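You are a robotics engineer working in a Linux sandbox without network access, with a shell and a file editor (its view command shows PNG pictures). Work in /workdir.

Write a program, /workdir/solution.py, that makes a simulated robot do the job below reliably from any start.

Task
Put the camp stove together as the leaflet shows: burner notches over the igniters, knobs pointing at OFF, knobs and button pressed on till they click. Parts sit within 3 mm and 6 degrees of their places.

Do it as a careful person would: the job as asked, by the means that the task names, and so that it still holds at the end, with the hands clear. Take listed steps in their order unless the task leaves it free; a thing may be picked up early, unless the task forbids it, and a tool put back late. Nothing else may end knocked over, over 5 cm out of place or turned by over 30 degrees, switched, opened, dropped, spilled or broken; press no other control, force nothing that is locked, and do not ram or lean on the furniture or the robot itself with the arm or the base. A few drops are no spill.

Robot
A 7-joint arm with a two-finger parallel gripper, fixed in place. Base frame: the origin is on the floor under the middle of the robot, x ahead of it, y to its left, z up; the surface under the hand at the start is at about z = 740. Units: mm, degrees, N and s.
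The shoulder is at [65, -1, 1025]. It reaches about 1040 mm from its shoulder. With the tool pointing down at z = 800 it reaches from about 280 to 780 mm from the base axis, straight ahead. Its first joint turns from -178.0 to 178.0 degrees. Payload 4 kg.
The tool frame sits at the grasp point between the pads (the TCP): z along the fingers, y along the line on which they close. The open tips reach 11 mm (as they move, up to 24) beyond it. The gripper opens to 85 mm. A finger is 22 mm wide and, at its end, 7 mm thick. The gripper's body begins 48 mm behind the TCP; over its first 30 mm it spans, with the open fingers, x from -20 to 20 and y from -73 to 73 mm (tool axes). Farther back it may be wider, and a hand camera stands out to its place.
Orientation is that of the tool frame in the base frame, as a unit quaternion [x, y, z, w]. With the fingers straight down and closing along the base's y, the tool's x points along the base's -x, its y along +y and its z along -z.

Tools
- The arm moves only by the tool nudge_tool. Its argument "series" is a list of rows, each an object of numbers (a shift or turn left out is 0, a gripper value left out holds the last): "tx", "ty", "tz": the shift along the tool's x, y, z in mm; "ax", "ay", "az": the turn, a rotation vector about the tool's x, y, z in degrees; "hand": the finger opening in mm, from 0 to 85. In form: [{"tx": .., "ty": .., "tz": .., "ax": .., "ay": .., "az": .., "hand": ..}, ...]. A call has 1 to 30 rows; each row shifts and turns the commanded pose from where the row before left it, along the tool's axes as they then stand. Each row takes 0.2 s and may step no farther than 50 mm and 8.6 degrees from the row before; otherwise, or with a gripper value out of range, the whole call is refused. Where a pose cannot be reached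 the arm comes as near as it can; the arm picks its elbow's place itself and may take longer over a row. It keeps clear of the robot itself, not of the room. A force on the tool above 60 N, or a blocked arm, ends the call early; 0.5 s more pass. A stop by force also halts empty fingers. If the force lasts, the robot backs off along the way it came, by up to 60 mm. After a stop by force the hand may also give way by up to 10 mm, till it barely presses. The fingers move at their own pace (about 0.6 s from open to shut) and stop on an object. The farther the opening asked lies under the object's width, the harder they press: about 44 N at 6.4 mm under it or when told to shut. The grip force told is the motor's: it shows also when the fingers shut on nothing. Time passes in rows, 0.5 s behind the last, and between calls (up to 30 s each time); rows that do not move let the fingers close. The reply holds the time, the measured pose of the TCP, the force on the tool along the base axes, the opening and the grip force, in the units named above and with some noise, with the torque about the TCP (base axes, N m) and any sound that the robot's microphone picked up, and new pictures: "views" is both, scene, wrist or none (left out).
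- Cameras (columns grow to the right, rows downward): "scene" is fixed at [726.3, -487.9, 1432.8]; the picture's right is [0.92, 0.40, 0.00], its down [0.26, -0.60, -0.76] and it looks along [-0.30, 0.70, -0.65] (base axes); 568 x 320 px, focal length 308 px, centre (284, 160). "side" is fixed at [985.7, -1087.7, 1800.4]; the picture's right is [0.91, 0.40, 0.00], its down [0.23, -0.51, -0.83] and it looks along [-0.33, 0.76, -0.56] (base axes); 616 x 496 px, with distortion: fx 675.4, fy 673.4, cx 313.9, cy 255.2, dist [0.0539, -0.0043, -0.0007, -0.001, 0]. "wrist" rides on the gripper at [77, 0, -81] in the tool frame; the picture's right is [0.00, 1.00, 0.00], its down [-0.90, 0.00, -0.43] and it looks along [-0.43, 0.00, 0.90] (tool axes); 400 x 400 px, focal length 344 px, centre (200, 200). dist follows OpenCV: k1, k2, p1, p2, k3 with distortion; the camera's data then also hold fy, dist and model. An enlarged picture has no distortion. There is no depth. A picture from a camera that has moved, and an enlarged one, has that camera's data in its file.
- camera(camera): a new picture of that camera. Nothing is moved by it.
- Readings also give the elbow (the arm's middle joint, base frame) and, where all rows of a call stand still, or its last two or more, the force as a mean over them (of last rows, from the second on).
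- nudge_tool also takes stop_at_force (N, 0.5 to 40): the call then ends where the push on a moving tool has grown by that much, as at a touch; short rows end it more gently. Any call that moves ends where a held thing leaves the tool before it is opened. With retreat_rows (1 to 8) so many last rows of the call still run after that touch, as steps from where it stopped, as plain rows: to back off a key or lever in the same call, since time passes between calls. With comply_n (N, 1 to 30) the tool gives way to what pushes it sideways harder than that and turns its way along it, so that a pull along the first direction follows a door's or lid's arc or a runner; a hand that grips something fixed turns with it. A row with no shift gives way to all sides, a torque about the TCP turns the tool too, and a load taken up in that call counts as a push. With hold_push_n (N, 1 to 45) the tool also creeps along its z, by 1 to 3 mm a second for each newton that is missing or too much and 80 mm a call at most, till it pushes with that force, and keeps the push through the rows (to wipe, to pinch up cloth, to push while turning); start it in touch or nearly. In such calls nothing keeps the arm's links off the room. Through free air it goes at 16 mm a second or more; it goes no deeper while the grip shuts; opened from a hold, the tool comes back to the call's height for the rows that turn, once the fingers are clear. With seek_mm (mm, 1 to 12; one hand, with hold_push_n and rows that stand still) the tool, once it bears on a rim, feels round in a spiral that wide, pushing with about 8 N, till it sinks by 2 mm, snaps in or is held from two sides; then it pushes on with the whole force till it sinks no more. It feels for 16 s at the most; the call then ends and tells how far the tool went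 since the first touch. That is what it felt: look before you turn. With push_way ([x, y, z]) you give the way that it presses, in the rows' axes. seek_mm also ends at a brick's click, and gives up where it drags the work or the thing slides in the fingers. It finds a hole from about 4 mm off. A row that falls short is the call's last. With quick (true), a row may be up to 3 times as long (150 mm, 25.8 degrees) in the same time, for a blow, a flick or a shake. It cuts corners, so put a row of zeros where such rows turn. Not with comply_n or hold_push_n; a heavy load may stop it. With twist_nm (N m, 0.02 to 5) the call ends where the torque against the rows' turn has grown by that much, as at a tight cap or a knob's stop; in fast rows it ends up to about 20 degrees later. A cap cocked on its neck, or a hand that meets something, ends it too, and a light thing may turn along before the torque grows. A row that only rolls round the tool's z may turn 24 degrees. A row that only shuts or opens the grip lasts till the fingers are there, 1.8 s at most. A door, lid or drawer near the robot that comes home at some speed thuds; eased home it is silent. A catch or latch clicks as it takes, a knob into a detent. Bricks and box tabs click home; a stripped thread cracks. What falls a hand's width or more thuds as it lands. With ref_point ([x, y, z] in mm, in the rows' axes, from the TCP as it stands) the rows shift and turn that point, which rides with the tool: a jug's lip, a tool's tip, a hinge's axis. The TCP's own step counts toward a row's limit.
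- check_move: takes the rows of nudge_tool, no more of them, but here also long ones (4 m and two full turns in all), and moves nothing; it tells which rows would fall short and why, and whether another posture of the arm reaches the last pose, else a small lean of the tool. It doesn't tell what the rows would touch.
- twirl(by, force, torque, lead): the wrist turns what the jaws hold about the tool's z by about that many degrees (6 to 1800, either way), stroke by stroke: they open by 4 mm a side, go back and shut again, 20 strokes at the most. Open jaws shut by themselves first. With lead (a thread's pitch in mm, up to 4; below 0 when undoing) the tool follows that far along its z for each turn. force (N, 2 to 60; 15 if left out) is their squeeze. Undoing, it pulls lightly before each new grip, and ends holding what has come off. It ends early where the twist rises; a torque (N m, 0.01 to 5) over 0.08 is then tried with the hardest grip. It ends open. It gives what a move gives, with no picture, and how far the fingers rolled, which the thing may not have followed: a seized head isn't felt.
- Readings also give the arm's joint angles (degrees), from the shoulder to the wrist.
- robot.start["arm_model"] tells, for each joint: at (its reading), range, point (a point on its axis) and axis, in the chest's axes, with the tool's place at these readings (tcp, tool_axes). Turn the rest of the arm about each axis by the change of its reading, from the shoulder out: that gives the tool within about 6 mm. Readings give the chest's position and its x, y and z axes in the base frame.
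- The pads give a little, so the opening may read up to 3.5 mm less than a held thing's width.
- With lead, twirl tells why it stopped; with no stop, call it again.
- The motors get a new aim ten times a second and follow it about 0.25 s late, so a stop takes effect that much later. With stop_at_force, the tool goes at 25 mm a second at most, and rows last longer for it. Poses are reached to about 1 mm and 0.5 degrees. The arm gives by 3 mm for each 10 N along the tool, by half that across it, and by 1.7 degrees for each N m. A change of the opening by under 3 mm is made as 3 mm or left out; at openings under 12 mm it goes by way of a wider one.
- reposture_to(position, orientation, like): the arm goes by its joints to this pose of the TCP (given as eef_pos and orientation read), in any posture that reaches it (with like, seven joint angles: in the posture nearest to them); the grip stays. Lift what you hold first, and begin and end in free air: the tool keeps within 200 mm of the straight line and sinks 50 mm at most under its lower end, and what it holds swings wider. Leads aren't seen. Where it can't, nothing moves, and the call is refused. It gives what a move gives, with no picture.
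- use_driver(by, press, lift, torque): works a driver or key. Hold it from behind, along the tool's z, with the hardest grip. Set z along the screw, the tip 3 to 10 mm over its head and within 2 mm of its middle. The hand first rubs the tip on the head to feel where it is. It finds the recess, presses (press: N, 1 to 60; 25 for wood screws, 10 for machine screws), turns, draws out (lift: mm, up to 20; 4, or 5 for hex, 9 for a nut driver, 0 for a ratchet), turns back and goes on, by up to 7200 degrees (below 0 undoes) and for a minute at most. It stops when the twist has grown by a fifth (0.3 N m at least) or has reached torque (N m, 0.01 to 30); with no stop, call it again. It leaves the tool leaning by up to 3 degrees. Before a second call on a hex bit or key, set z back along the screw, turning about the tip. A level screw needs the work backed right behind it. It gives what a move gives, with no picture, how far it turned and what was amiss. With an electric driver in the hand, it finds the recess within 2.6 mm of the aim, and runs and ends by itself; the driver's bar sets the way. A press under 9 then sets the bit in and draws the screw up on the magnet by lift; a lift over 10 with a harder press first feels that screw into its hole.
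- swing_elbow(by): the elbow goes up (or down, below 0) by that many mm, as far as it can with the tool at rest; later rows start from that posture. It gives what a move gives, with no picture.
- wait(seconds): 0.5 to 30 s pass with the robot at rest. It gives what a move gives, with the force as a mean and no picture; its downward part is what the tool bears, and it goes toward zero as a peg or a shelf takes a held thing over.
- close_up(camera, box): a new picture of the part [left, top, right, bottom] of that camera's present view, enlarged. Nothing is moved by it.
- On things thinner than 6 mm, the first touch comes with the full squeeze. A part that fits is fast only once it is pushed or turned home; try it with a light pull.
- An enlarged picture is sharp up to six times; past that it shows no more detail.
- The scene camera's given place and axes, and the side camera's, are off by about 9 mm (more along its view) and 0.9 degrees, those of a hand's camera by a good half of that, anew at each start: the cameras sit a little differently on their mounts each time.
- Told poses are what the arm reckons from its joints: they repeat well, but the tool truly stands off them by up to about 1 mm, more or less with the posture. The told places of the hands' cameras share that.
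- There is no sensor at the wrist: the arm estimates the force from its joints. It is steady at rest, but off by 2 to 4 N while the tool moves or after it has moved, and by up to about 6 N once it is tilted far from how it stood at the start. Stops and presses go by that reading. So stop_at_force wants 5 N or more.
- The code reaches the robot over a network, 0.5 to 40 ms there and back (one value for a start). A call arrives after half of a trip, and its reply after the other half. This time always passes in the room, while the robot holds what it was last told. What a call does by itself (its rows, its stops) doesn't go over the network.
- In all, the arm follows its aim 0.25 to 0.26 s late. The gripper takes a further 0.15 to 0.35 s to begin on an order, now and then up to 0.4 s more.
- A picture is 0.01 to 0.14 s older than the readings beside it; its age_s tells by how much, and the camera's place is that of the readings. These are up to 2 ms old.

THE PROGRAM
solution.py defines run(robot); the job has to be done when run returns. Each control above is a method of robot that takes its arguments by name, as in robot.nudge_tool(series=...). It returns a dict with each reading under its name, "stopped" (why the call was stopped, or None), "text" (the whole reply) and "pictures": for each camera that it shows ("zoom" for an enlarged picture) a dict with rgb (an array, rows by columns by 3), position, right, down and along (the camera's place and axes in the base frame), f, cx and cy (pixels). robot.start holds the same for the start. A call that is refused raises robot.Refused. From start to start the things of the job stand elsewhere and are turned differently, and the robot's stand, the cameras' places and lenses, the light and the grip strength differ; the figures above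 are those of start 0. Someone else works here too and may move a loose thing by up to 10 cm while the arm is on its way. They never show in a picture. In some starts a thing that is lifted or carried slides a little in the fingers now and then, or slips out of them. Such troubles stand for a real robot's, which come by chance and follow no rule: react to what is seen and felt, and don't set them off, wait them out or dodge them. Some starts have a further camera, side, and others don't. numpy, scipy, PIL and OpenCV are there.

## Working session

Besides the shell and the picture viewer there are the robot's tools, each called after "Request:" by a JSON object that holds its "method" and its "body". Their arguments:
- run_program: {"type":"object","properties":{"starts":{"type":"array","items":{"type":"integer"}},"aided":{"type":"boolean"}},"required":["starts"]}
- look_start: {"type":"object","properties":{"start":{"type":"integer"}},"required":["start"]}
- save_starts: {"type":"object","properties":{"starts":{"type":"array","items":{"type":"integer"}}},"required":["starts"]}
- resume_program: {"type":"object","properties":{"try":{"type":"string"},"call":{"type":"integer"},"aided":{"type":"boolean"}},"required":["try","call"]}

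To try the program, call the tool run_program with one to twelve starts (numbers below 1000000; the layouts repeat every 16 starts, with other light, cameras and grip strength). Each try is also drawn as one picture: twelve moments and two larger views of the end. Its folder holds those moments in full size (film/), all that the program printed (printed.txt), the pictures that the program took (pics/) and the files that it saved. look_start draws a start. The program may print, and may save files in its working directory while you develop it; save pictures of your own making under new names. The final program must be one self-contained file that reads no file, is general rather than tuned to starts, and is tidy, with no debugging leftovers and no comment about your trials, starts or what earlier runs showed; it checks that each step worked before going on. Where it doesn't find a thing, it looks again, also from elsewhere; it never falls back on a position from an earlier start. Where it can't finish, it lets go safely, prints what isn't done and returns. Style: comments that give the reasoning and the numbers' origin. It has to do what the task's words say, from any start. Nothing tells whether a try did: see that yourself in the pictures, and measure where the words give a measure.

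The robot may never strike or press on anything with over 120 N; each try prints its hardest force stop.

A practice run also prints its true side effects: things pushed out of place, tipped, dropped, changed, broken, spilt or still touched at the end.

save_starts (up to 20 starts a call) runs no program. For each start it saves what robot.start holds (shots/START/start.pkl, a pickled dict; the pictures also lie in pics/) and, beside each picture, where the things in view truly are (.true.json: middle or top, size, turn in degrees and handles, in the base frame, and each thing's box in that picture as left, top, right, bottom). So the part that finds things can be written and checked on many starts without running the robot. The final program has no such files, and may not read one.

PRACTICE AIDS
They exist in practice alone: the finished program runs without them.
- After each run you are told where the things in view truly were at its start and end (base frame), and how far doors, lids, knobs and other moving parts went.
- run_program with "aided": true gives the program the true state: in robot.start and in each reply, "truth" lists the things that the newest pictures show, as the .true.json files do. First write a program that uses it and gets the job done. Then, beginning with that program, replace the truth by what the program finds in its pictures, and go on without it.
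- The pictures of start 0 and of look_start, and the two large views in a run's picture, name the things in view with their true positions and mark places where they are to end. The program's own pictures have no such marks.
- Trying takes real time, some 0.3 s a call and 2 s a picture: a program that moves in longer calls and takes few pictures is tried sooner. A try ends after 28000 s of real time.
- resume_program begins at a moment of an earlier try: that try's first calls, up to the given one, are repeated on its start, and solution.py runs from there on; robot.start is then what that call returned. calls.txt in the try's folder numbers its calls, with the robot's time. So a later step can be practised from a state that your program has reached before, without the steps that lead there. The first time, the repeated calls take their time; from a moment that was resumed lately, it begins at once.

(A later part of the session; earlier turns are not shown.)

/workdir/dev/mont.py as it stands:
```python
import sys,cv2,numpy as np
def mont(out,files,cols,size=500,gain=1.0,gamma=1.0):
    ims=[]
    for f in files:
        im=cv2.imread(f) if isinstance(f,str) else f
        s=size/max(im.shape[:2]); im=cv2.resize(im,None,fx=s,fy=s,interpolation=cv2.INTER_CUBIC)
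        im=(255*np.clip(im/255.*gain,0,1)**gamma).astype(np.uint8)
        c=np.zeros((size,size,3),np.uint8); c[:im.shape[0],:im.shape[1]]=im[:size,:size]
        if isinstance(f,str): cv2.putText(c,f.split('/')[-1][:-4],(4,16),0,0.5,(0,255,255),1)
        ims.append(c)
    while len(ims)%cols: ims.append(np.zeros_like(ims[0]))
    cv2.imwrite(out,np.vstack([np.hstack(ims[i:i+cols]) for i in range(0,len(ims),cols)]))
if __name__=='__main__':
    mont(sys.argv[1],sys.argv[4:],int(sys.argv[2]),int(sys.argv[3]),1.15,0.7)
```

```bash
cd /workdir; cat src/2_vision.py
```

```text
# ------------------------------------------------------------------------------ vision

def sample(image, pixels):
    """The image's values at an array of (column, row) pairs with two leading axes."""
    pixels = np.clip(pixels, -1e4, 1e4).astype(np.float32)
    return cv2.remap(image, pixels[..., 0], pixels[..., 1], cv2.INTER_LINEAR)


def edge_field(image, valid=None):
    """Thinned edges as (cos, sin) of twice their normal's angle, and the grain's slope.

    Doubling the angle makes the sense of the contrast irrelevant, and an edge counts
    about one as soon as it stands out of the grain, so that light hardly matters.
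    """
    dx, dy = cv2.Sobel(image, -1, 1, 0) / 8, cv2.Sobel(image, -1, 0, 1) / 8
    xx, yy, xy = (dx * dx).sum(2), (dy * dy).sum(2), (dx * dy).sum(2)
    slope = np.sqrt(xx + yy)
    valid = np.ones(slope.shape, bool) if valid is None else valid
    grain = max(0.0015, float(np.median(slope[valid]))) if valid.any() else 1.0
    angle = 0.5 * np.arctan2(2 * xy, xx - yy)
    across = np.dstack([np.cos(angle), np.sin(angle)])
    pixels = np.dstack(np.meshgrid(np.arange(slope.shape[1]), np.arange(slope.shape[0])))
    ridge = valid & (slope >= sample(slope, pixels + across))
    ridge &= slope > sample(slope, pixels - across)
    weight = ridge / (xx + yy + (3 * grain) ** 2)
    return (np.dstack([xx - yy, 2 * xy]) * weight[..., None]).astype(np.float32), grain


def spread(field, sigma):
    """An edge field widened to sigma pixels, with a lone edge still counting one."""
    wide = cv2.GaussianBlur(field, (0, 0), sigma) * np.float32(np.sqrt(2 * np.pi) * sigma)
    return wide / np.maximum(1, norm(wide, axis=2, keepdims=True))


class Picture:
    """One picture with its camera. mount corrects the told camera; opening is the hand's."""

    def __init__(self, data, mount=np.eye(4), opening=None):
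        self.rgb = np.ascontiguousarray(data['rgb'])
        axes = np.column_stack([data['right'], data['down'], data['along']])
        self.told = frame(data['position'], np.degrees(Rotation.from_matrix(axes).as_rotvec()))
        self.mount = mount
        self.focal = data['f']
        self.middle = np.array([data['cx'], data['cy']]) - 0.5
        self.size = np.array(self.rgb.shape[1::-1])
        # The square root evens out the contrast of edges in the light and in the shade.
        self.image = cv2.GaussianBlur(np.sqrt(self.rgb.astype(np.float32) / 255), (0, 0), 0.8)
        self.field, self.grain = edge_field(self.image)
        self.tool = self.told @ inv(CAMERA)
        self.hand = [] if opening is None else [(hand_shape(round(opening)), self.tool)]

    @property
    def camera(self):
        return self.told @ self.mount

    def project(self, points, camera=None):
        """Pixels of points. The side camera's slight distortion is left out."""
        seen = carry(inv(self.camera if camera is None else camera), points)
        return seen[..., :2] / np.maximum(seen[..., 2:], 1.0) * self.focal + self.middle

    def inside(self, pixels):
        return ((pixels > 3) & (pixels < self.size - 4)).all(-1)

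    def scale(self, points):
        """Pixels per mm at the points."""
        return self.focal / np.median(carry(inv(self.camera), points)[..., 2])

    def ground(self, z):
        """Where the picture's middle lies on the level z."""
        eye, along = self.camera[:3, 3], self.camera[:3, 2]
        return eye + along * (z - eye[2]) / along[2]

    def unhidden(self, points, bodies):
        eye, clear = self.camera[:3, 3], self.inside(self.project(points))
        for shape, pose in list(bodies) + self.hand:
            into = inv(pose)
            clear[clear] = ~shape.hides(carry(into, eye), carry(into, points[clear]))
        return clear

    def edges(self, shape, pose, bodies):
        """The shape's edge points that show here: which they are, and their normals."""
        points, tangents = carry(pose, shape.points), shape.tangents @ pose[:3, :3].T
        outward = np.cross(tangents, pose[:3, 2])
        facing = (outward * (self.camera[:3, 3] - points)).sum(1)
        which = np.flatnonzero(shape.sides * facing >= 0)
        which = which[self.unhidden(points[which], [(shape, pose)] + list(bodies))]
        way = self.project(points[which] + 0.1 * tangents[which]) - self.project(points[which])
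        return which, way[:, ::-1] * [1, -1] / (norm(way, axis=1, keepdims=True) + 1e-12)

    def nearest_edges(self, pixels, normals, window):
        """How far along each normal, within window pixels, an edge lies; nan if none."""
        offsets = steps(window + 1.5, 0.5)
        lines = pixels[:, None] + offsets[:, None] * normals[:, None]
        beside = 1.2 * normals[:, None, ::-1] * [1, -1]
        left, middle, right = (sample(self.image, lines + k * beside) for k in (-1, 0, 1))
        profile = (left + middle + right) / 3
        slope = norm(profile[:, 2:] - profile[:, :-2], axis=2)
        before, here, after = slope[:, :-2], slope[:, 1:-1], slope[:, 2:]
        askew = norm(right - left, axis=2)[:, 2:-2] / 2.4
        offsets = offsets[2:-2]
        peak = (here >= before) & (here > after) & (here > 2 * self.grain) & (askew < 0.6 * here)
        merit = peak * np.minimum(here, 12 * self.grain) * np.exp(-(offsets / window) ** 2)
        best = np.arange(len(pixels)), merit.argmax(1)
        bend = np.minimum(before[best] - 2 * here[best] + after[best], -1e-9)
        found = offsets[best[1]] + 0.25 * (before[best] - after[best]) / bend
        return np.where(merit[best] > 0, found, np.nan)

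    def from_above(self, image, centre, half, z, cell):
        """An image laid on the level z round centre: the map, its points, where it holds."""
        xs, ys = np.meshgrid(centre[0] + steps(half, cell), centre[1] + steps(half, cell))
        points = np.dstack([xs, ys, 0 * xs + z])
        pixels = self.project(points)
        return sample(image, pixels), points, self.inside(pixels)


def rank_poses(shape, guesses, shifts, picture, bodies, tolerance):
    """(score, pose) with the best of the shifts for each guess, best first.

    The score is the share of the shown edges that have a like edge within tolerance mm.
    """
    field = spread(picture.field, max(0.8, tolerance * picture.scale(guesses[0][None, :3, 3])))
    ranked = []
    for guess in guesses:
        which, normals = picture.edges(shape, guess, bodies)
        if len(which) < 12:
            continue
        some = slice(None, None, 1 + len(which) // 500)
        points, (nx, ny) = carry(guess, shape.points[which[some]]), normals[some].T
        found = sample(field, picture.project(points + shifts[:, None]))
        scores = (found[..., 0] * (nx * nx - ny * ny) + found[..., 1] * 2 * nx * ny).mean(1)
        ranked.append((scores.max(), shifted(guess, shifts[scores.argmax()])))
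    return sorted(ranked, key=lambda entry: -entry[0])


class Fit:
    """A fitted pose, the share of the edges that were found, and the pose's spread."""

    def __init__(self, pose, quality=0.0, spread=np.full(6, np.inf)):
        self.pose, self.quality, self.spread = pose, quality, spread


# What the task tells of the hand camera's mount: off by about 5 mm and 0.5 degrees.
MOUNT_DOUBT = (5, 5, 5, 0.5, 0.5, 0.5)


def refine(shape, pose, pictures, bodies, doubt, windows=(1.0, 0.6, 0.35, 0.35), expected=None,
           axes=np.eye(4), mount_too=False):
    """Pull a shape's edges on to those of the pictures, by robust least squares.

    The pose stays near expected (else near itself) as far as doubt says: three shifts and
    three turns, about axes that are given in the shape's frame. windows are the search
    widths in mm, round by round. With mount_too the pictures' mount is fitted as well.
    """
    expected = pose if expected is None else expected
    doubt = np.concatenate([doubt, MOUNT_DOUBT if mount_too else []])
    mount = pictures[0].mount
    away = inv(expected @ axes) @ pose @ axes
    state = np.concatenate([away[:3, 3], turn_of(away), mount[:3, 3], turn_of(mount)])
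    state = state[:len(doubt)]

    def placed(values):
        thing = expected @ axes @ frame(values[:3], values[3:6]) @ inv(axes)
        return thing, frame(values[6:9], values[9:]) if mount_too else mount

    for window in windows:
        pose, mount = placed(state)
        probes = [placed(state + 1e-3 * unit) for unit in np.eye(len(state))]
        rows, shown, matched = [], 0, 0
        for picture in pictures:
            picture.mount = mount
            which, normals = picture.edges(shape, pose, bodies)
            if len(which) < 12:
                continue
            points = shape.points[which]
            pixels, scale = picture.project(carry(pose, points)), picture.scale(carry(pose, points))
            reach = max(1.5, window * scale)
            gaps = picture.nearest_edges(pixels, normals, reach)
            slopes = [((picture.project(carry(thing, points), picture.told @ other) - pixels)
                       * normals).sum(1) / 1e-3 for thing, other in probes]
            # Errors along an edge go together, so a picture counts as 60 points at most.
            noise = max(0.35, 0.06 * scale)
            trust = np.full(len(gaps), min(1.0, 60 / len(gaps)) / noise ** 2)
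            softness = np.full(len(gaps), max(noise, 0.3 * reach))
            rows.append(np.column_stack([gaps, trust, softness] + slopes)[~np.isnan(gaps)])
            shown += len(gaps)
            matched += (np.abs(gaps) < max(0.9, 0.25 * scale)).sum()
        if shown < 12:
            return Fit(pose)
        rows, change = np.vstack(rows), np.zeros(len(state))
        (gaps, trust, softness), slopes = rows[:, :3].T, rows[:, 3:]
        for _ in range(6):
            weighted = slopes.T * trust / (1 + ((gaps - slopes @ change) / softness) ** 2)
            normal = weighted @ slopes + np.diag(doubt ** -2.0)
            change = np.linalg.solve(normal, weighted @ gaps - state / doubt ** 2)
        state = state + change
    pose, mount = placed(state)
    for picture in pictures:
        picture.mount = mount
    return Fit(pose, matched / shown, np.sqrt(np.diag(inv(normal)))[:6])


def peaks(scores, count, apart):
    """The indices of a map's highest values, at least apart cells from each other."""
    scores = scores.astype(np.float32)
    for _ in range(count):
        row, column = np.unravel_index(scores.argmax(), scores.shape)
        yield row, column
        cv2.circle(scores, (int(column), int(row)), int(apart), -1e9, -1)


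def green_plates(picture, centre, half, z, cell):
    """(score, pose) of the places where a green plate of the stove's size shows."""
    red, green, blue = cv2.GaussianBlur(picture.rgb.astype(np.float32) + 4, (0, 0), 1).T
    # The enamel has half as much green again as red; table and wall have less than red.
    greenness = np.clip((np.log(green / np.maximum(red, 0.9 * blue)).T - 0.03) / 0.15, 0, 1)
    plan, points, _ = picture.from_above(greenness, centre, half, z + STOVE_TOP, cell)
    patch = np.dstack(np.meshgrid(steps(290, cell), steps(290, cell)))
    yaws, maps = np.arange(0, 180, 3), []
    for yaw in yaws:
        beyond = (np.abs(patch @ level(yaw=yaw)[:2, :2]) - STOVE_HALF).max(2)
        plate, border = beyond < 0, (beyond >= 0) & (beyond < 40)
        kernel = plate / plate.sum() - border / border.sum()
        maps.append(cv2.filter2D(plan, -1, kernel, borderType=cv2.BORDER_CONSTANT))
    best, which = np.max(maps, 0), np.argmax(maps, 0)
    return [(best[at], level((*points[at][:2], z), yaws[which[at]]))
            for at in peaks(best, 2, 300 / cell) if best[at] > 0.2]


def spot_rings(picture, kinds, z, bodies):
    """(score, kind, place) wherever the circles of a kind of part show on the level z."""
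    cell = 1.0
    centre = picture.ground(z)
    half = min(300.0, 0.62 * picture.size[0] / picture.scale(centre[None]))

    @functools.lru_cache(None)
    def field_at(height):
        plan, points, valid = picture.from_above(picture.image, centre, half, z + height, cell)
        coarse = points[::5, ::5]
        clear = picture.unhidden(coarse.reshape(-1, 3), bodies).reshape(coarse.shape[:2])
        clear = cv2.resize(clear.astype(np.uint8), valid.shape, interpolation=cv2.INTER_NEAREST)
        return spread(edge_field(plan, valid & (clear > 0))[0], 1.2), points

    spots = []
    for kind in kinds:
        scores = 0
        for radius, height in kind.rings:
            field, points = field_at(height)
            x, y = np.meshgrid(steps(radius + 2, cell), steps(radius + 2, cell))
            ring = np.maximum(0, 1 - np.abs(np.hypot(x, y) - radius) / cell)
            angle = 2 * np.arctan2(y, x)
            for channel, wave in enumerate((np.cos(angle), np.sin(angle))):
                scores += cv2.filter2D(field[..., channel], -1, ring * wave / ring.sum(),
                                       borderType=cv2.BORDER_CONSTANT) / len(kind.rings)
        spots += [(float(scores[at]), kind, np.array([*points[at][:2], z]))
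                  for at in peaks(scores, 3, kind.radius / cell) if scores[at] > 0.2]
    return spots
```

```bash
cd /workdir; cat src/3_arm.py src/4_scene.py dev/t_survey.py
```

```text
# --------------------------------------------------------------------------------- arm

def signed_angle(start, end, axis):
    return np.degrees(np.arctan2(np.cross(start, end) @ axis, start @ end))


class Arm:
    """Moves to poses, takes pictures and keeps the last readings."""

    def __init__(self, robot):
        self.robot, self.reading = robot, robot.start
        self.mount = np.eye(4)
        model = robot.start['arm_model']
        joints = np.array(model['point']) + robot.start['chest position']
        self.shoulder = np.array([*joints[0, :2], joints[1, 2]])
        self.upper, self.fore = norm(joints[3] - joints[1]), norm(joints[5] - joints[3])
        self.hand = norm(np.subtract(model['tcp'], model['point'][5]))

    @property
    def pose(self):
        turn = Rotation.from_quat(self.reading['orientation']).as_rotvec()
        return frame(self.reading['eef_pos'], np.degrees(turn))

    @property
    def opening(self):
        return self.reading['gripper_width']

    def posture(self, pose):
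        """The seven joint angles that reach a pose with the elbow straight up, or None."""
        wrist = pose[:3, 3] - self.hand * pose[:3, 2] - self.shoulder
        span, out = norm(wrist), np.hypot(*wrist[:2])
        bend = (span ** 2 - self.upper ** 2 - self.fore ** 2) / (2 * self.upper * self.fore)
        if abs(bend) > 1 or out < 200:
            return None
        elbow = np.arccos(bend)
        pitch = np.arctan2(out, wrist[2]) - np.arcsin(self.fore * np.sin(elbow) / span)
        radial = np.array([*wrist[:2] / out, 0])
        forearm = np.sin(pitch + elbow) * radial + np.cos(pitch + elbow) * UP
        hinge = np.cross(forearm, pose[:3, 2])
        return np.array([azimuth(wrist), np.degrees(pitch), 0, np.degrees(elbow),
                         signed_angle(np.cross(UP, radial), hinge, -forearm),
                         np.degrees(np.arctan2(norm(hinge), forearm @ pose[:3, 2])),
                         signed_angle(hinge, -pose[:3, 1], -pose[:3, 2])])

    def strain(self, pose):
        """A cost that grows towards the joints' ends, a straight elbow or a straight wrist."""
        joints = self.posture(pose)
        if joints is None:
            return np.inf
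        base, _, _, elbow, roll, wrist, spin = np.abs(joints)
        if not (20 < elbow < 142 and 16 < wrist < 112 and spin < 166 and base < 165 and roll < 80):
            return np.inf
        return sum(max(0.0, excess) ** 2 for excess in (
            (48 - elbow) / 16, (elbow - 130) / 10, (35 - wrist) / 15, (spin - 135) / 25))

    def path(self, start, end, step, spin=None):
        """Poses from start to end, a row apart, that never wind the wrist past its stop.

        The tool's yaw is counted from the direction in which the arm points, on the
        branch that the last joint is on (spin is its reading at the start).
        """
        ends = []
        for pose, last in ((start, spin), (end, None)):
            if last is None:
                joints = self.posture(pose)
                last = 0.0 if joints is None else joints[6]
            outward = azimuth(pose[:3, 3] - self.shoulder)
            yaw = outward + last + wrap(yaw_of(pose) - outward - last)
            lean = turn_of(inv(pointing_down((0, 0, 0), yaw)) @ pose)
            ends.append(np.concatenate([pose[:3, 3], [yaw], lean]))
        way = ends[1] - ends[0]
        count = max(1, int(np.ceil(max(norm(way[:3]) / step, (abs(way[3]) + norm(way[4:])) / 8))))
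        between = (ends[0] + way * (k + 1) / count for k in range(count))
        return [pointing_down(at[:3], at[3]) @ frame(turn=at[4:]) for at in between]

    def nudge(self, rows, **options):
        self.reading = self.robot.nudge_tool(series=rows, **options)
        return self.reading['stopped']

    def rows(self, poses):
        rows = []
        for before, after in zip([self.pose] + poses, poses):
            step = inv(before) @ after
            values = np.concatenate([step[:3, 3], turn_of(step)])
            rows.append(dict(zip(('tx', 'ty', 'tz', 'ax', 'ay', 'az'), values.tolist())))
        return rows

    def route(self, pose, step):
        return self.rows(self.path(self.pose, pose, step, self.reading['joint angles'][6]))

    def move(self, pose, step=45.0, opening=None):
        """Go to a pose through free air; a last still row lets the arm come to rest."""
        rows = self.route(pose, step) + [{}]
        if opening is not None:
            rows[0]['hand'] = float(opening)
        for first in range(0, len(rows), 30):
            if self.nudge(rows[first:first + 30]):
                raise Trouble('a move was stopped: ' + self.reading['stopped'])
        if norm(self.pose[:3, 3] - pose[:3, 3]) > 6:
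            raise Trouble('the arm fell short of a pose')

    def settle(self, pose):
        """Friction leaves the arm up to 1 mm off; send it after what is missing."""
        for _ in range(3):
            miss = inv(self.pose) @ pose
            if norm(miss[:2, 3]) < 0.35 and norm(turn_of(miss)) < 0.25:
                return
            self.move(pose)

    def feel(self, pose, step, force=8.0):
        """Go to a pose and stop at a touch. The force reads up to 4 N off in motion."""
        stopped = self.nudge(self.route(pose, step)[:30], stop_at_force=force)
        return bool(stopped)

    def grip(self, opening):
        self.nudge([{'hand': float(opening)}, {}, {}])

    def raise_elbow(self, pose):
        """Go to a pose by the joints, which undoes the elbow's sideways drift."""
        quaternion = Rotation.from_matrix(pose[:3, :3]).as_quat()
        try:
            self.reading = self.robot.reposture_to(
                position=pose[:3, 3].tolist(), orientation=quaternion.tolist(),
                like=self.posture(pose).tolist())
        except self.robot.Refused:
            self.move(pose)

    def picture(self, camera='wrist'):
        data = self.robot.camera(camera=camera)['pictures'][camera]
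        return Picture(data, self.mount, self.opening) if camera == 'wrist' else Picture(data)

    def close_up(self, points, margin):
        """An enlarged picture of the hand camera round some points, margin mm wider."""
        view = self.robot.start['pictures']['wrist']
        size = view['rgb'].shape[0]
        seen = carry(inv(self.pose @ CAMERA @ self.mount), points)
        pixels = np.clip(seen[:, :2] / seen[:, 2:] * view['f'] + [view['cx'], view['cy']], 0, size)
        half = np.ptp(pixels, axis=0).max() / 2 + margin * view['f'] / seen[:, 2].mean()
        half = np.clip(half, size / 12, size / 2)  # six times is the sharpest it gets
        middle = np.clip((pixels.min(0) + pixels.max(0)) / 2, half, size - half)
        box = np.concatenate([middle - half, middle + half]).clip(0, size).tolist()
        reply = self.robot.close_up(camera='wrist', box=box)
        return Picture(reply['pictures']['zoom'], self.mount, self.opening)


# ------------------------------------------------------------------ what lies where

TABLE_Z = 740.0  # as the task tells it; the stove's fit refines it
SAFE_HEIGHT = 150.0  # of the fingertips over the table: 40 mm above seated pan supports


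class Part:
    """A part and where it was last seen; once it is home, its pose on the stove."""

    def __init__(self, kind, pose):
        self.kind, self.pose, self.on_stove = kind, pose, None


class Bench:
    """The stove, the parts round it, and the ways of looking at them."""

    def __init__(self, arm):
        self.arm = arm
        self.stove = None
        self.front = None
        self.parts = []

    @property
    def table(self):
        return TABLE_Z if self.stove is None else self.stove[2, 3]

    def set_stove(self, pose):
        self.stove = pose
        for part in self.parts:
            if part.on_stove is not None:
                part.pose = pose @ part.on_stove

    def bodies(self, *without):
        """The (shape, pose) of the stove and all parts but the given ones."""
        return [(STOVE, self.stove)] + [(part.kind.shape, part.pose) for part in self.parts
                                        if part not in without]

    def trespass(self, pose):
        """How far the hand and wrist stick out of the space that the job takes up.

        Leaflets stand 55 mm or more behind the stove, and a wall may run beside the table,
        so only the space over the stove and the parts is known to be free.
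        """
        if self.front is None:
            return 0.0
        into = inv(self.front)
        low, high = np.array([-520.0, -np.inf]), np.array([520.0, STOVE_HALF[1] + 35])
        for part in self.parts:
            middle = carry(into, part.pose[:3, 3])[:2]
            low = np.minimum(low, middle - max(part.kind.radius, 50))
            high = np.maximum(high, middle + max(part.kind.radius, 50))
        points = carry(into @ pose, hand_shape(40).points)[:, :2]
        return max(0.0, (low - points).max(), (points - high).max())

    def cost(self, pose):
        """How awkward a tool pose is for the arm and for the room."""
        strain = self.arm.strain(pose)
        return strain + (self.trespass(pose) / 15) ** 2 if np.isfinite(strain) else strain

    def travel(self, pose, opening=None):
        """Go to a pose with an empty hand, by a way above everything on the table."""
        arm, floor = self.arm, self.table + SAFE_HEIGHT + tip_depth(0)
        if arm.pose[2, 3] < floor - 5:
            arm.move(self.lifted(arm.pose, floor))
        above = self.lifted(pose, floor)
        arm.move(above, opening=opening)
        if abs(arm.reading['joint angles'][2]) > 40:
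            arm.raise_elbow(above)
        if above[2, 3] > pose[2, 3]:
            arm.move(pose, 30)

    def lifted(self, pose, z):
        """A pose raised to z, and drawn in as far as the arm needs to reach it up there."""
        pose = shifted(pose, UP * max(0.0, z - pose[2, 3]))
        inward = (self.arm.shoulder - pose[:3, 3]) * [1, 1, 0]
        for _ in range(20):
            joints = self.arm.posture(pose)
            if norm(inward) < 400 or (joints is not None and joints[3] > 18):
                break
            pose = shifted(pose, 4 * inward / norm(inward))
        return pose

    def viewpoint(self, target, distance, spin=None, slant=0.0):
        """A tool pose whose camera has target in its middle, about slant off the vertical.

        spin is the wished yaw of the tool from the arm's direction; else the present one.
        """
        outward = azimuth(target - self.arm.shoulder)
        pull = 1 / 60 if spin is None else 1 / 20
        spin = self.arm.reading['joint angles'][6] if spin is None else spin
        options = []
        for turn, tilt, share in grid(range(-160, 161, 20), (-10, 0, 12, 25, 35, 45), (1, 0.85)):
            pose = pointing_down((0, 0, 0), outward + turn, tilt)
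            camera = pose @ CAMERA
            pose[:3, 3] = target - share * distance * camera[:3, 2] - camera[:3, 3]
            askew = (CAMERA_TILT - tilt - slant) / 12
            cost = self.cost(pose) + askew ** 2 + abs(turn - spin) * pull + 10 * (1 - share)
            options.append((cost, pose))
        cost, pose = min(options, key=lambda option: option[0])
        if not np.isfinite(cost):
            raise Trouble('a place is too far away to be looked at')
        return pose

    def look(self, target, distance, spin=None, slant=0.0):
        """Go to a viewpoint, with the fingers wide open and so out of the picture's middle."""
        self.travel(self.viewpoint(np.array(target, float), distance, spin, slant), 85)

    # ---- the stove

    def fit_stove(self, guesses, picture, span, turn, held=()):
        """The stove's pose in a picture, up to span mm and turn degrees from a guess."""
        bodies = self.bodies()[1:] + list(held)
        while True:
            step = max(0.8, span / 8)
            turns = steps(turn, step / 3)
            shifts = grid(steps(span, step), steps(span, step), [0])
            ranked = rank_poses(STOVE, [guess @ level(yaw=yaw) for guess in guesses for yaw in turns],
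                                shifts, picture, bodies, 0.7 * step)
            if not ranked:
                return Fit(guesses[0])
            if step < 1.3:
                return refine(STOVE, ranked[0][1], [picture], bodies, (9, 9, 1.5, 0.1, 0.1, 3),
                              (2.0, 1.2, 0.6, 0.4, 0.4))
            guesses, span, turn = [ranked[0][1]], 2 * step, step / 2

    def stove_below(self, place):
        """Look down on a place; the stove's pose and the picture if it stands there."""
        self.look((*place[:2], self.table + STOVE_TOP), 430, spin=0)
        picture = self.arm.picture()
        for _, pose in green_plates(picture, picture.ground(self.table), 420, self.table, 5):
            fit = self.fit_stove([pose, pose @ level(yaw=180)], picture, 24, 4)
            if fit.quality > 0.4:
                return fit.pose, picture
        return None

    def find_stove(self, pictures):
        """Check the green plates that the fixed cameras show; else sweep the hand round."""
        plates = [plate for picture in pictures
                  for plate in green_plates(picture, (0, 0), 1000, self.table, 10)]
        places = [pose[:3, 3] for _, pose in sorted(plates, key=lambda plate: -plate[0])]
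        outward = azimuth(self.arm.pose[:3, 3])
        places += [level(yaw=outward + turn)[:3, 0] * 620 for turn in (0, -35, 35, -70, 70)]
        for place in places:
            if 350 < norm(place[:2]) < 900:
                found = self.stove_below(place)
                if found:
                    self.set_stove(found[0])
                    return found[1]
        raise Trouble('the stove was not found')

    def calibrate(self, first):
        """Fit the hand camera's mount to views of the stove from all round."""
        away = self.stove[:3, 1] @ (self.stove[:3, 3] - self.arm.shoulder) > 0
        self.front = self.stove @ level(yaw=0 if away else 180)
        pictures, poses = [first], [self.stove]
        for x, spin, slant in ((60, -120, 25), (0, 0, 25), (-60, 120, 25)):
            self.look(carry(self.front, (x, -30, STOVE_TOP)), 290, spin, slant)
            pictures.append(self.arm.picture())
            poses.append(self.fit_stove([self.stove], pictures[-1], 24, 2).pose)
        # Each view alone puts the stove a few mm elsewhere; wide windows bring them together.
        pose = level((*np.median([pose[:2, 3] for pose in poses], 0), TABLE_Z), yaw_of(self.stove))
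        fit = refine(STOVE, pose, pictures, [], (20, 20, 0.5, 0.03, 0.03, 3),
                     (8, 6, 4, 3, 2, 1, 0.6, 0.6), mount_too=True)
        if fit.quality < 0.45:
            raise Trouble('the views of the stove do not agree')
        self.arm.mount = first.mount
        self.set_stove(fit.pose)
        self.front = fit.pose @ level(yaw=0 if away else 180)
        return pictures

def run(robot):
    import time
    t0=time.process_time()
    arm=Arm(robot); b=Bench(arm)
    P=arm.pose; out=azimuth(P[:3,3]-arm.shoulder)
    arm.raise_elbow(pointing_down(P[:3,3],out+90))
    print(arm.reading['joint angles'],arm.reading['clock'])
    pics=[Picture(d) for n,d in robot.start['pictures'].items()]
    first=b.find_stove(pics)
    print('stove',b.stove[:3,3].round(1),round(yaw_of(b.stove),2),arm.reading['clock'])
    b.calibrate(first)
    print('stove',b.stove[:3,3].round(1),round(yaw_of(b.stove),2),'mount',arm.mount[:3,3].round(2),turn_of(arm.mount).round(2),arm.reading['clock'])
    np.savez('cal.npz',stove=b.stove,mount=arm.mount,front=b.front)
    for x,y in ((-370,40),(-400,-190),(-130,-220),(130,-220),(410,-190),(390,40)):
        b.look(carry(b.front,(x,y,0)),400,spin=0)
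        arm.picture()
        print(arm.reading['joint angles'],arm.reading['clock'])
    print('cpu',time.process_time()-t0)
```

Request:
{"method": "run_program", "body": {"starts": [0]}}

```text
start 0: the program ran to its end; ended at 44 s after 24 calls; force stops 0; side effects: none; picture: runs/006_start0/film.png
truly, at the start (base frame, mm): camp stove middle [468.0, 401.0, 782.0], turned -43.0 degrees; large drip bowl middle [-22.0, 587.0, 753.0], turned -127.0 degrees; large burner head middle [122.0, 431.0, 750.0], turned 39.0 degrees; large flame cap middle [181.0, 358.0, 746.0], turned -8.0 degrees; pan support middle [276.0, 686.0, 761.0], turned 38.0 degrees; small drip bowl middle [629.0, -50.0, 753.0], turned -90.0 degrees; small burner head middle [343.0, 195.0, 750.0], turned -105.0 degrees; small flame cap middle [461.0, 94.0, 746.0], turned -56.0 degrees; pan support middle [746.0, 202.0, 761.0], turned -33.0 degrees; stove knob middle [193.0, 547.0, 754.0], turned -177.0 degrees; stove knob middle [596.0, 88.0, 754.0], turned -132.0 degrees; igniter button middle [831.0, 45.0, 749.0], turned 158.0 degrees
truly, at the end (base frame, mm): camp stove middle [468.0, 401.0, 782.0], turned -43.0 degrees; large drip bowl middle [-22.0, 587.0, 753.0], turned -127.0 degrees; large burner head middle [122.0, 431.0, 750.0], turned 39.0 degrees; large flame cap middle [181.0, 358.0, 746.0], turned -8.0 degrees; pan support middle [276.0, 686.0, 761.0], turned 38.0 degrees; small drip bowl middle [629.0, -50.0, 753.0], turned -90.0 degrees; small burner head middle [343.0, 195.0, 750.0], turned -105.0 degrees; small flame cap middle [461.0, 94.0, 746.0], turned -56.0 degrees; pan support middle [746.0, 202.0, 761.0], turned -33.0 degrees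; stove knob middle [193.0, 547.0, 754.0], turned -177.0 degrees; stove knob middle [596.0, 88.0, 754.0], turned -132.0 degrees; igniter button middle [831.0, 45.0, 749.0], turned 158.0 degrees; press leaflet middle [849.0, 439.0, 873.0], turned 135.0 degrees
[83.5, 7.5, -1.5, 88.6, 0.1, 84.0, 90.0] 1.0
stove [463.9 390.6 738.3] -43.3 6.2
stove [461.6 394.9 739.1] -43.31 mount [-3.64  0.52 -0.36] [ 0.19 -0.14  0.03] 25.9
[86.0, 32.7, 16.9, 70.2, -12.7, 53.6, 8.4] 30.2
[93.3, 10.6, 1.8, 102.7, -1.1, 41.6, 1.3] 32.6
[90.1, -10.6, 9.1, 123.4, 21.7, 48.8, -48.4] 34.8
[24.4, -10.6, 1.3, 123.9, 0.8, 41.7, -0.6] 40.0
[10.1, 16.0, 16.9, 96.3, -8.6, 43.7, 7.7] 42.3
[17.6, 37.6, 10.9, 60.8, -8.8, 57.4, 5.0] 44.3
cpu 2.3541519600000003
```

```bash
cd /workdir; ls runs/006_start0 runs/006_start0/pics; cat runs/006_start0/calls.txt | cut -c1-150; python3 dev/mont.py /tmp/m.png 4 400 runs/006_start0/pics/*wrist.png
```

```text
runs/006_start0:
cal.npz
calls.txt
film
film.png
pics
printed.txt
solution.py

runs/006_start0/pics:
000_scene.json
000_scene.png
000_side.json
000_side.png
000_wrist.json
000_wrist.png
004_wrist.json
004_wrist.png
008_wrist.json
008_wrist.png
011_wrist.json
011_wrist.png
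015_wrist.json
015_wrist.png
017_wrist.json
017_wrist.png
020_wrist.json
020_wrist.png
022_wrist.json
022_wrist.png
026_wrist.json
026_wrist.png
028_wrist.json
028_wrist.png
030_wrist.json
030_wrist.png
1 1.0 s reposture_to
2 6.2 s nudge_tool
3 6.2 s camera
4 11.3 s nudge_tool
5 14.3 s reposture_to
6 14.3 s camera
7 18.5 s nudge_tool
8 18.6 s camera
9 22.7 s nudge_tool
10 25.9 s reposture_to
11 26.0 s camera
12 30.2 s nudge_tool
13 30.2 s camera
14 32.6 s nudge_tool
15 32.6 s camera
16 34.8 s nudge_tool
17 34.8 s camera
18 36.8 s nudge_tool
19 40.0 s reposture_to
20 40.0 s camera
21 42.3 s nudge_tool
22 42.4 s camera
23 44.3 s nudge_tool
24 44.3 s camera
```

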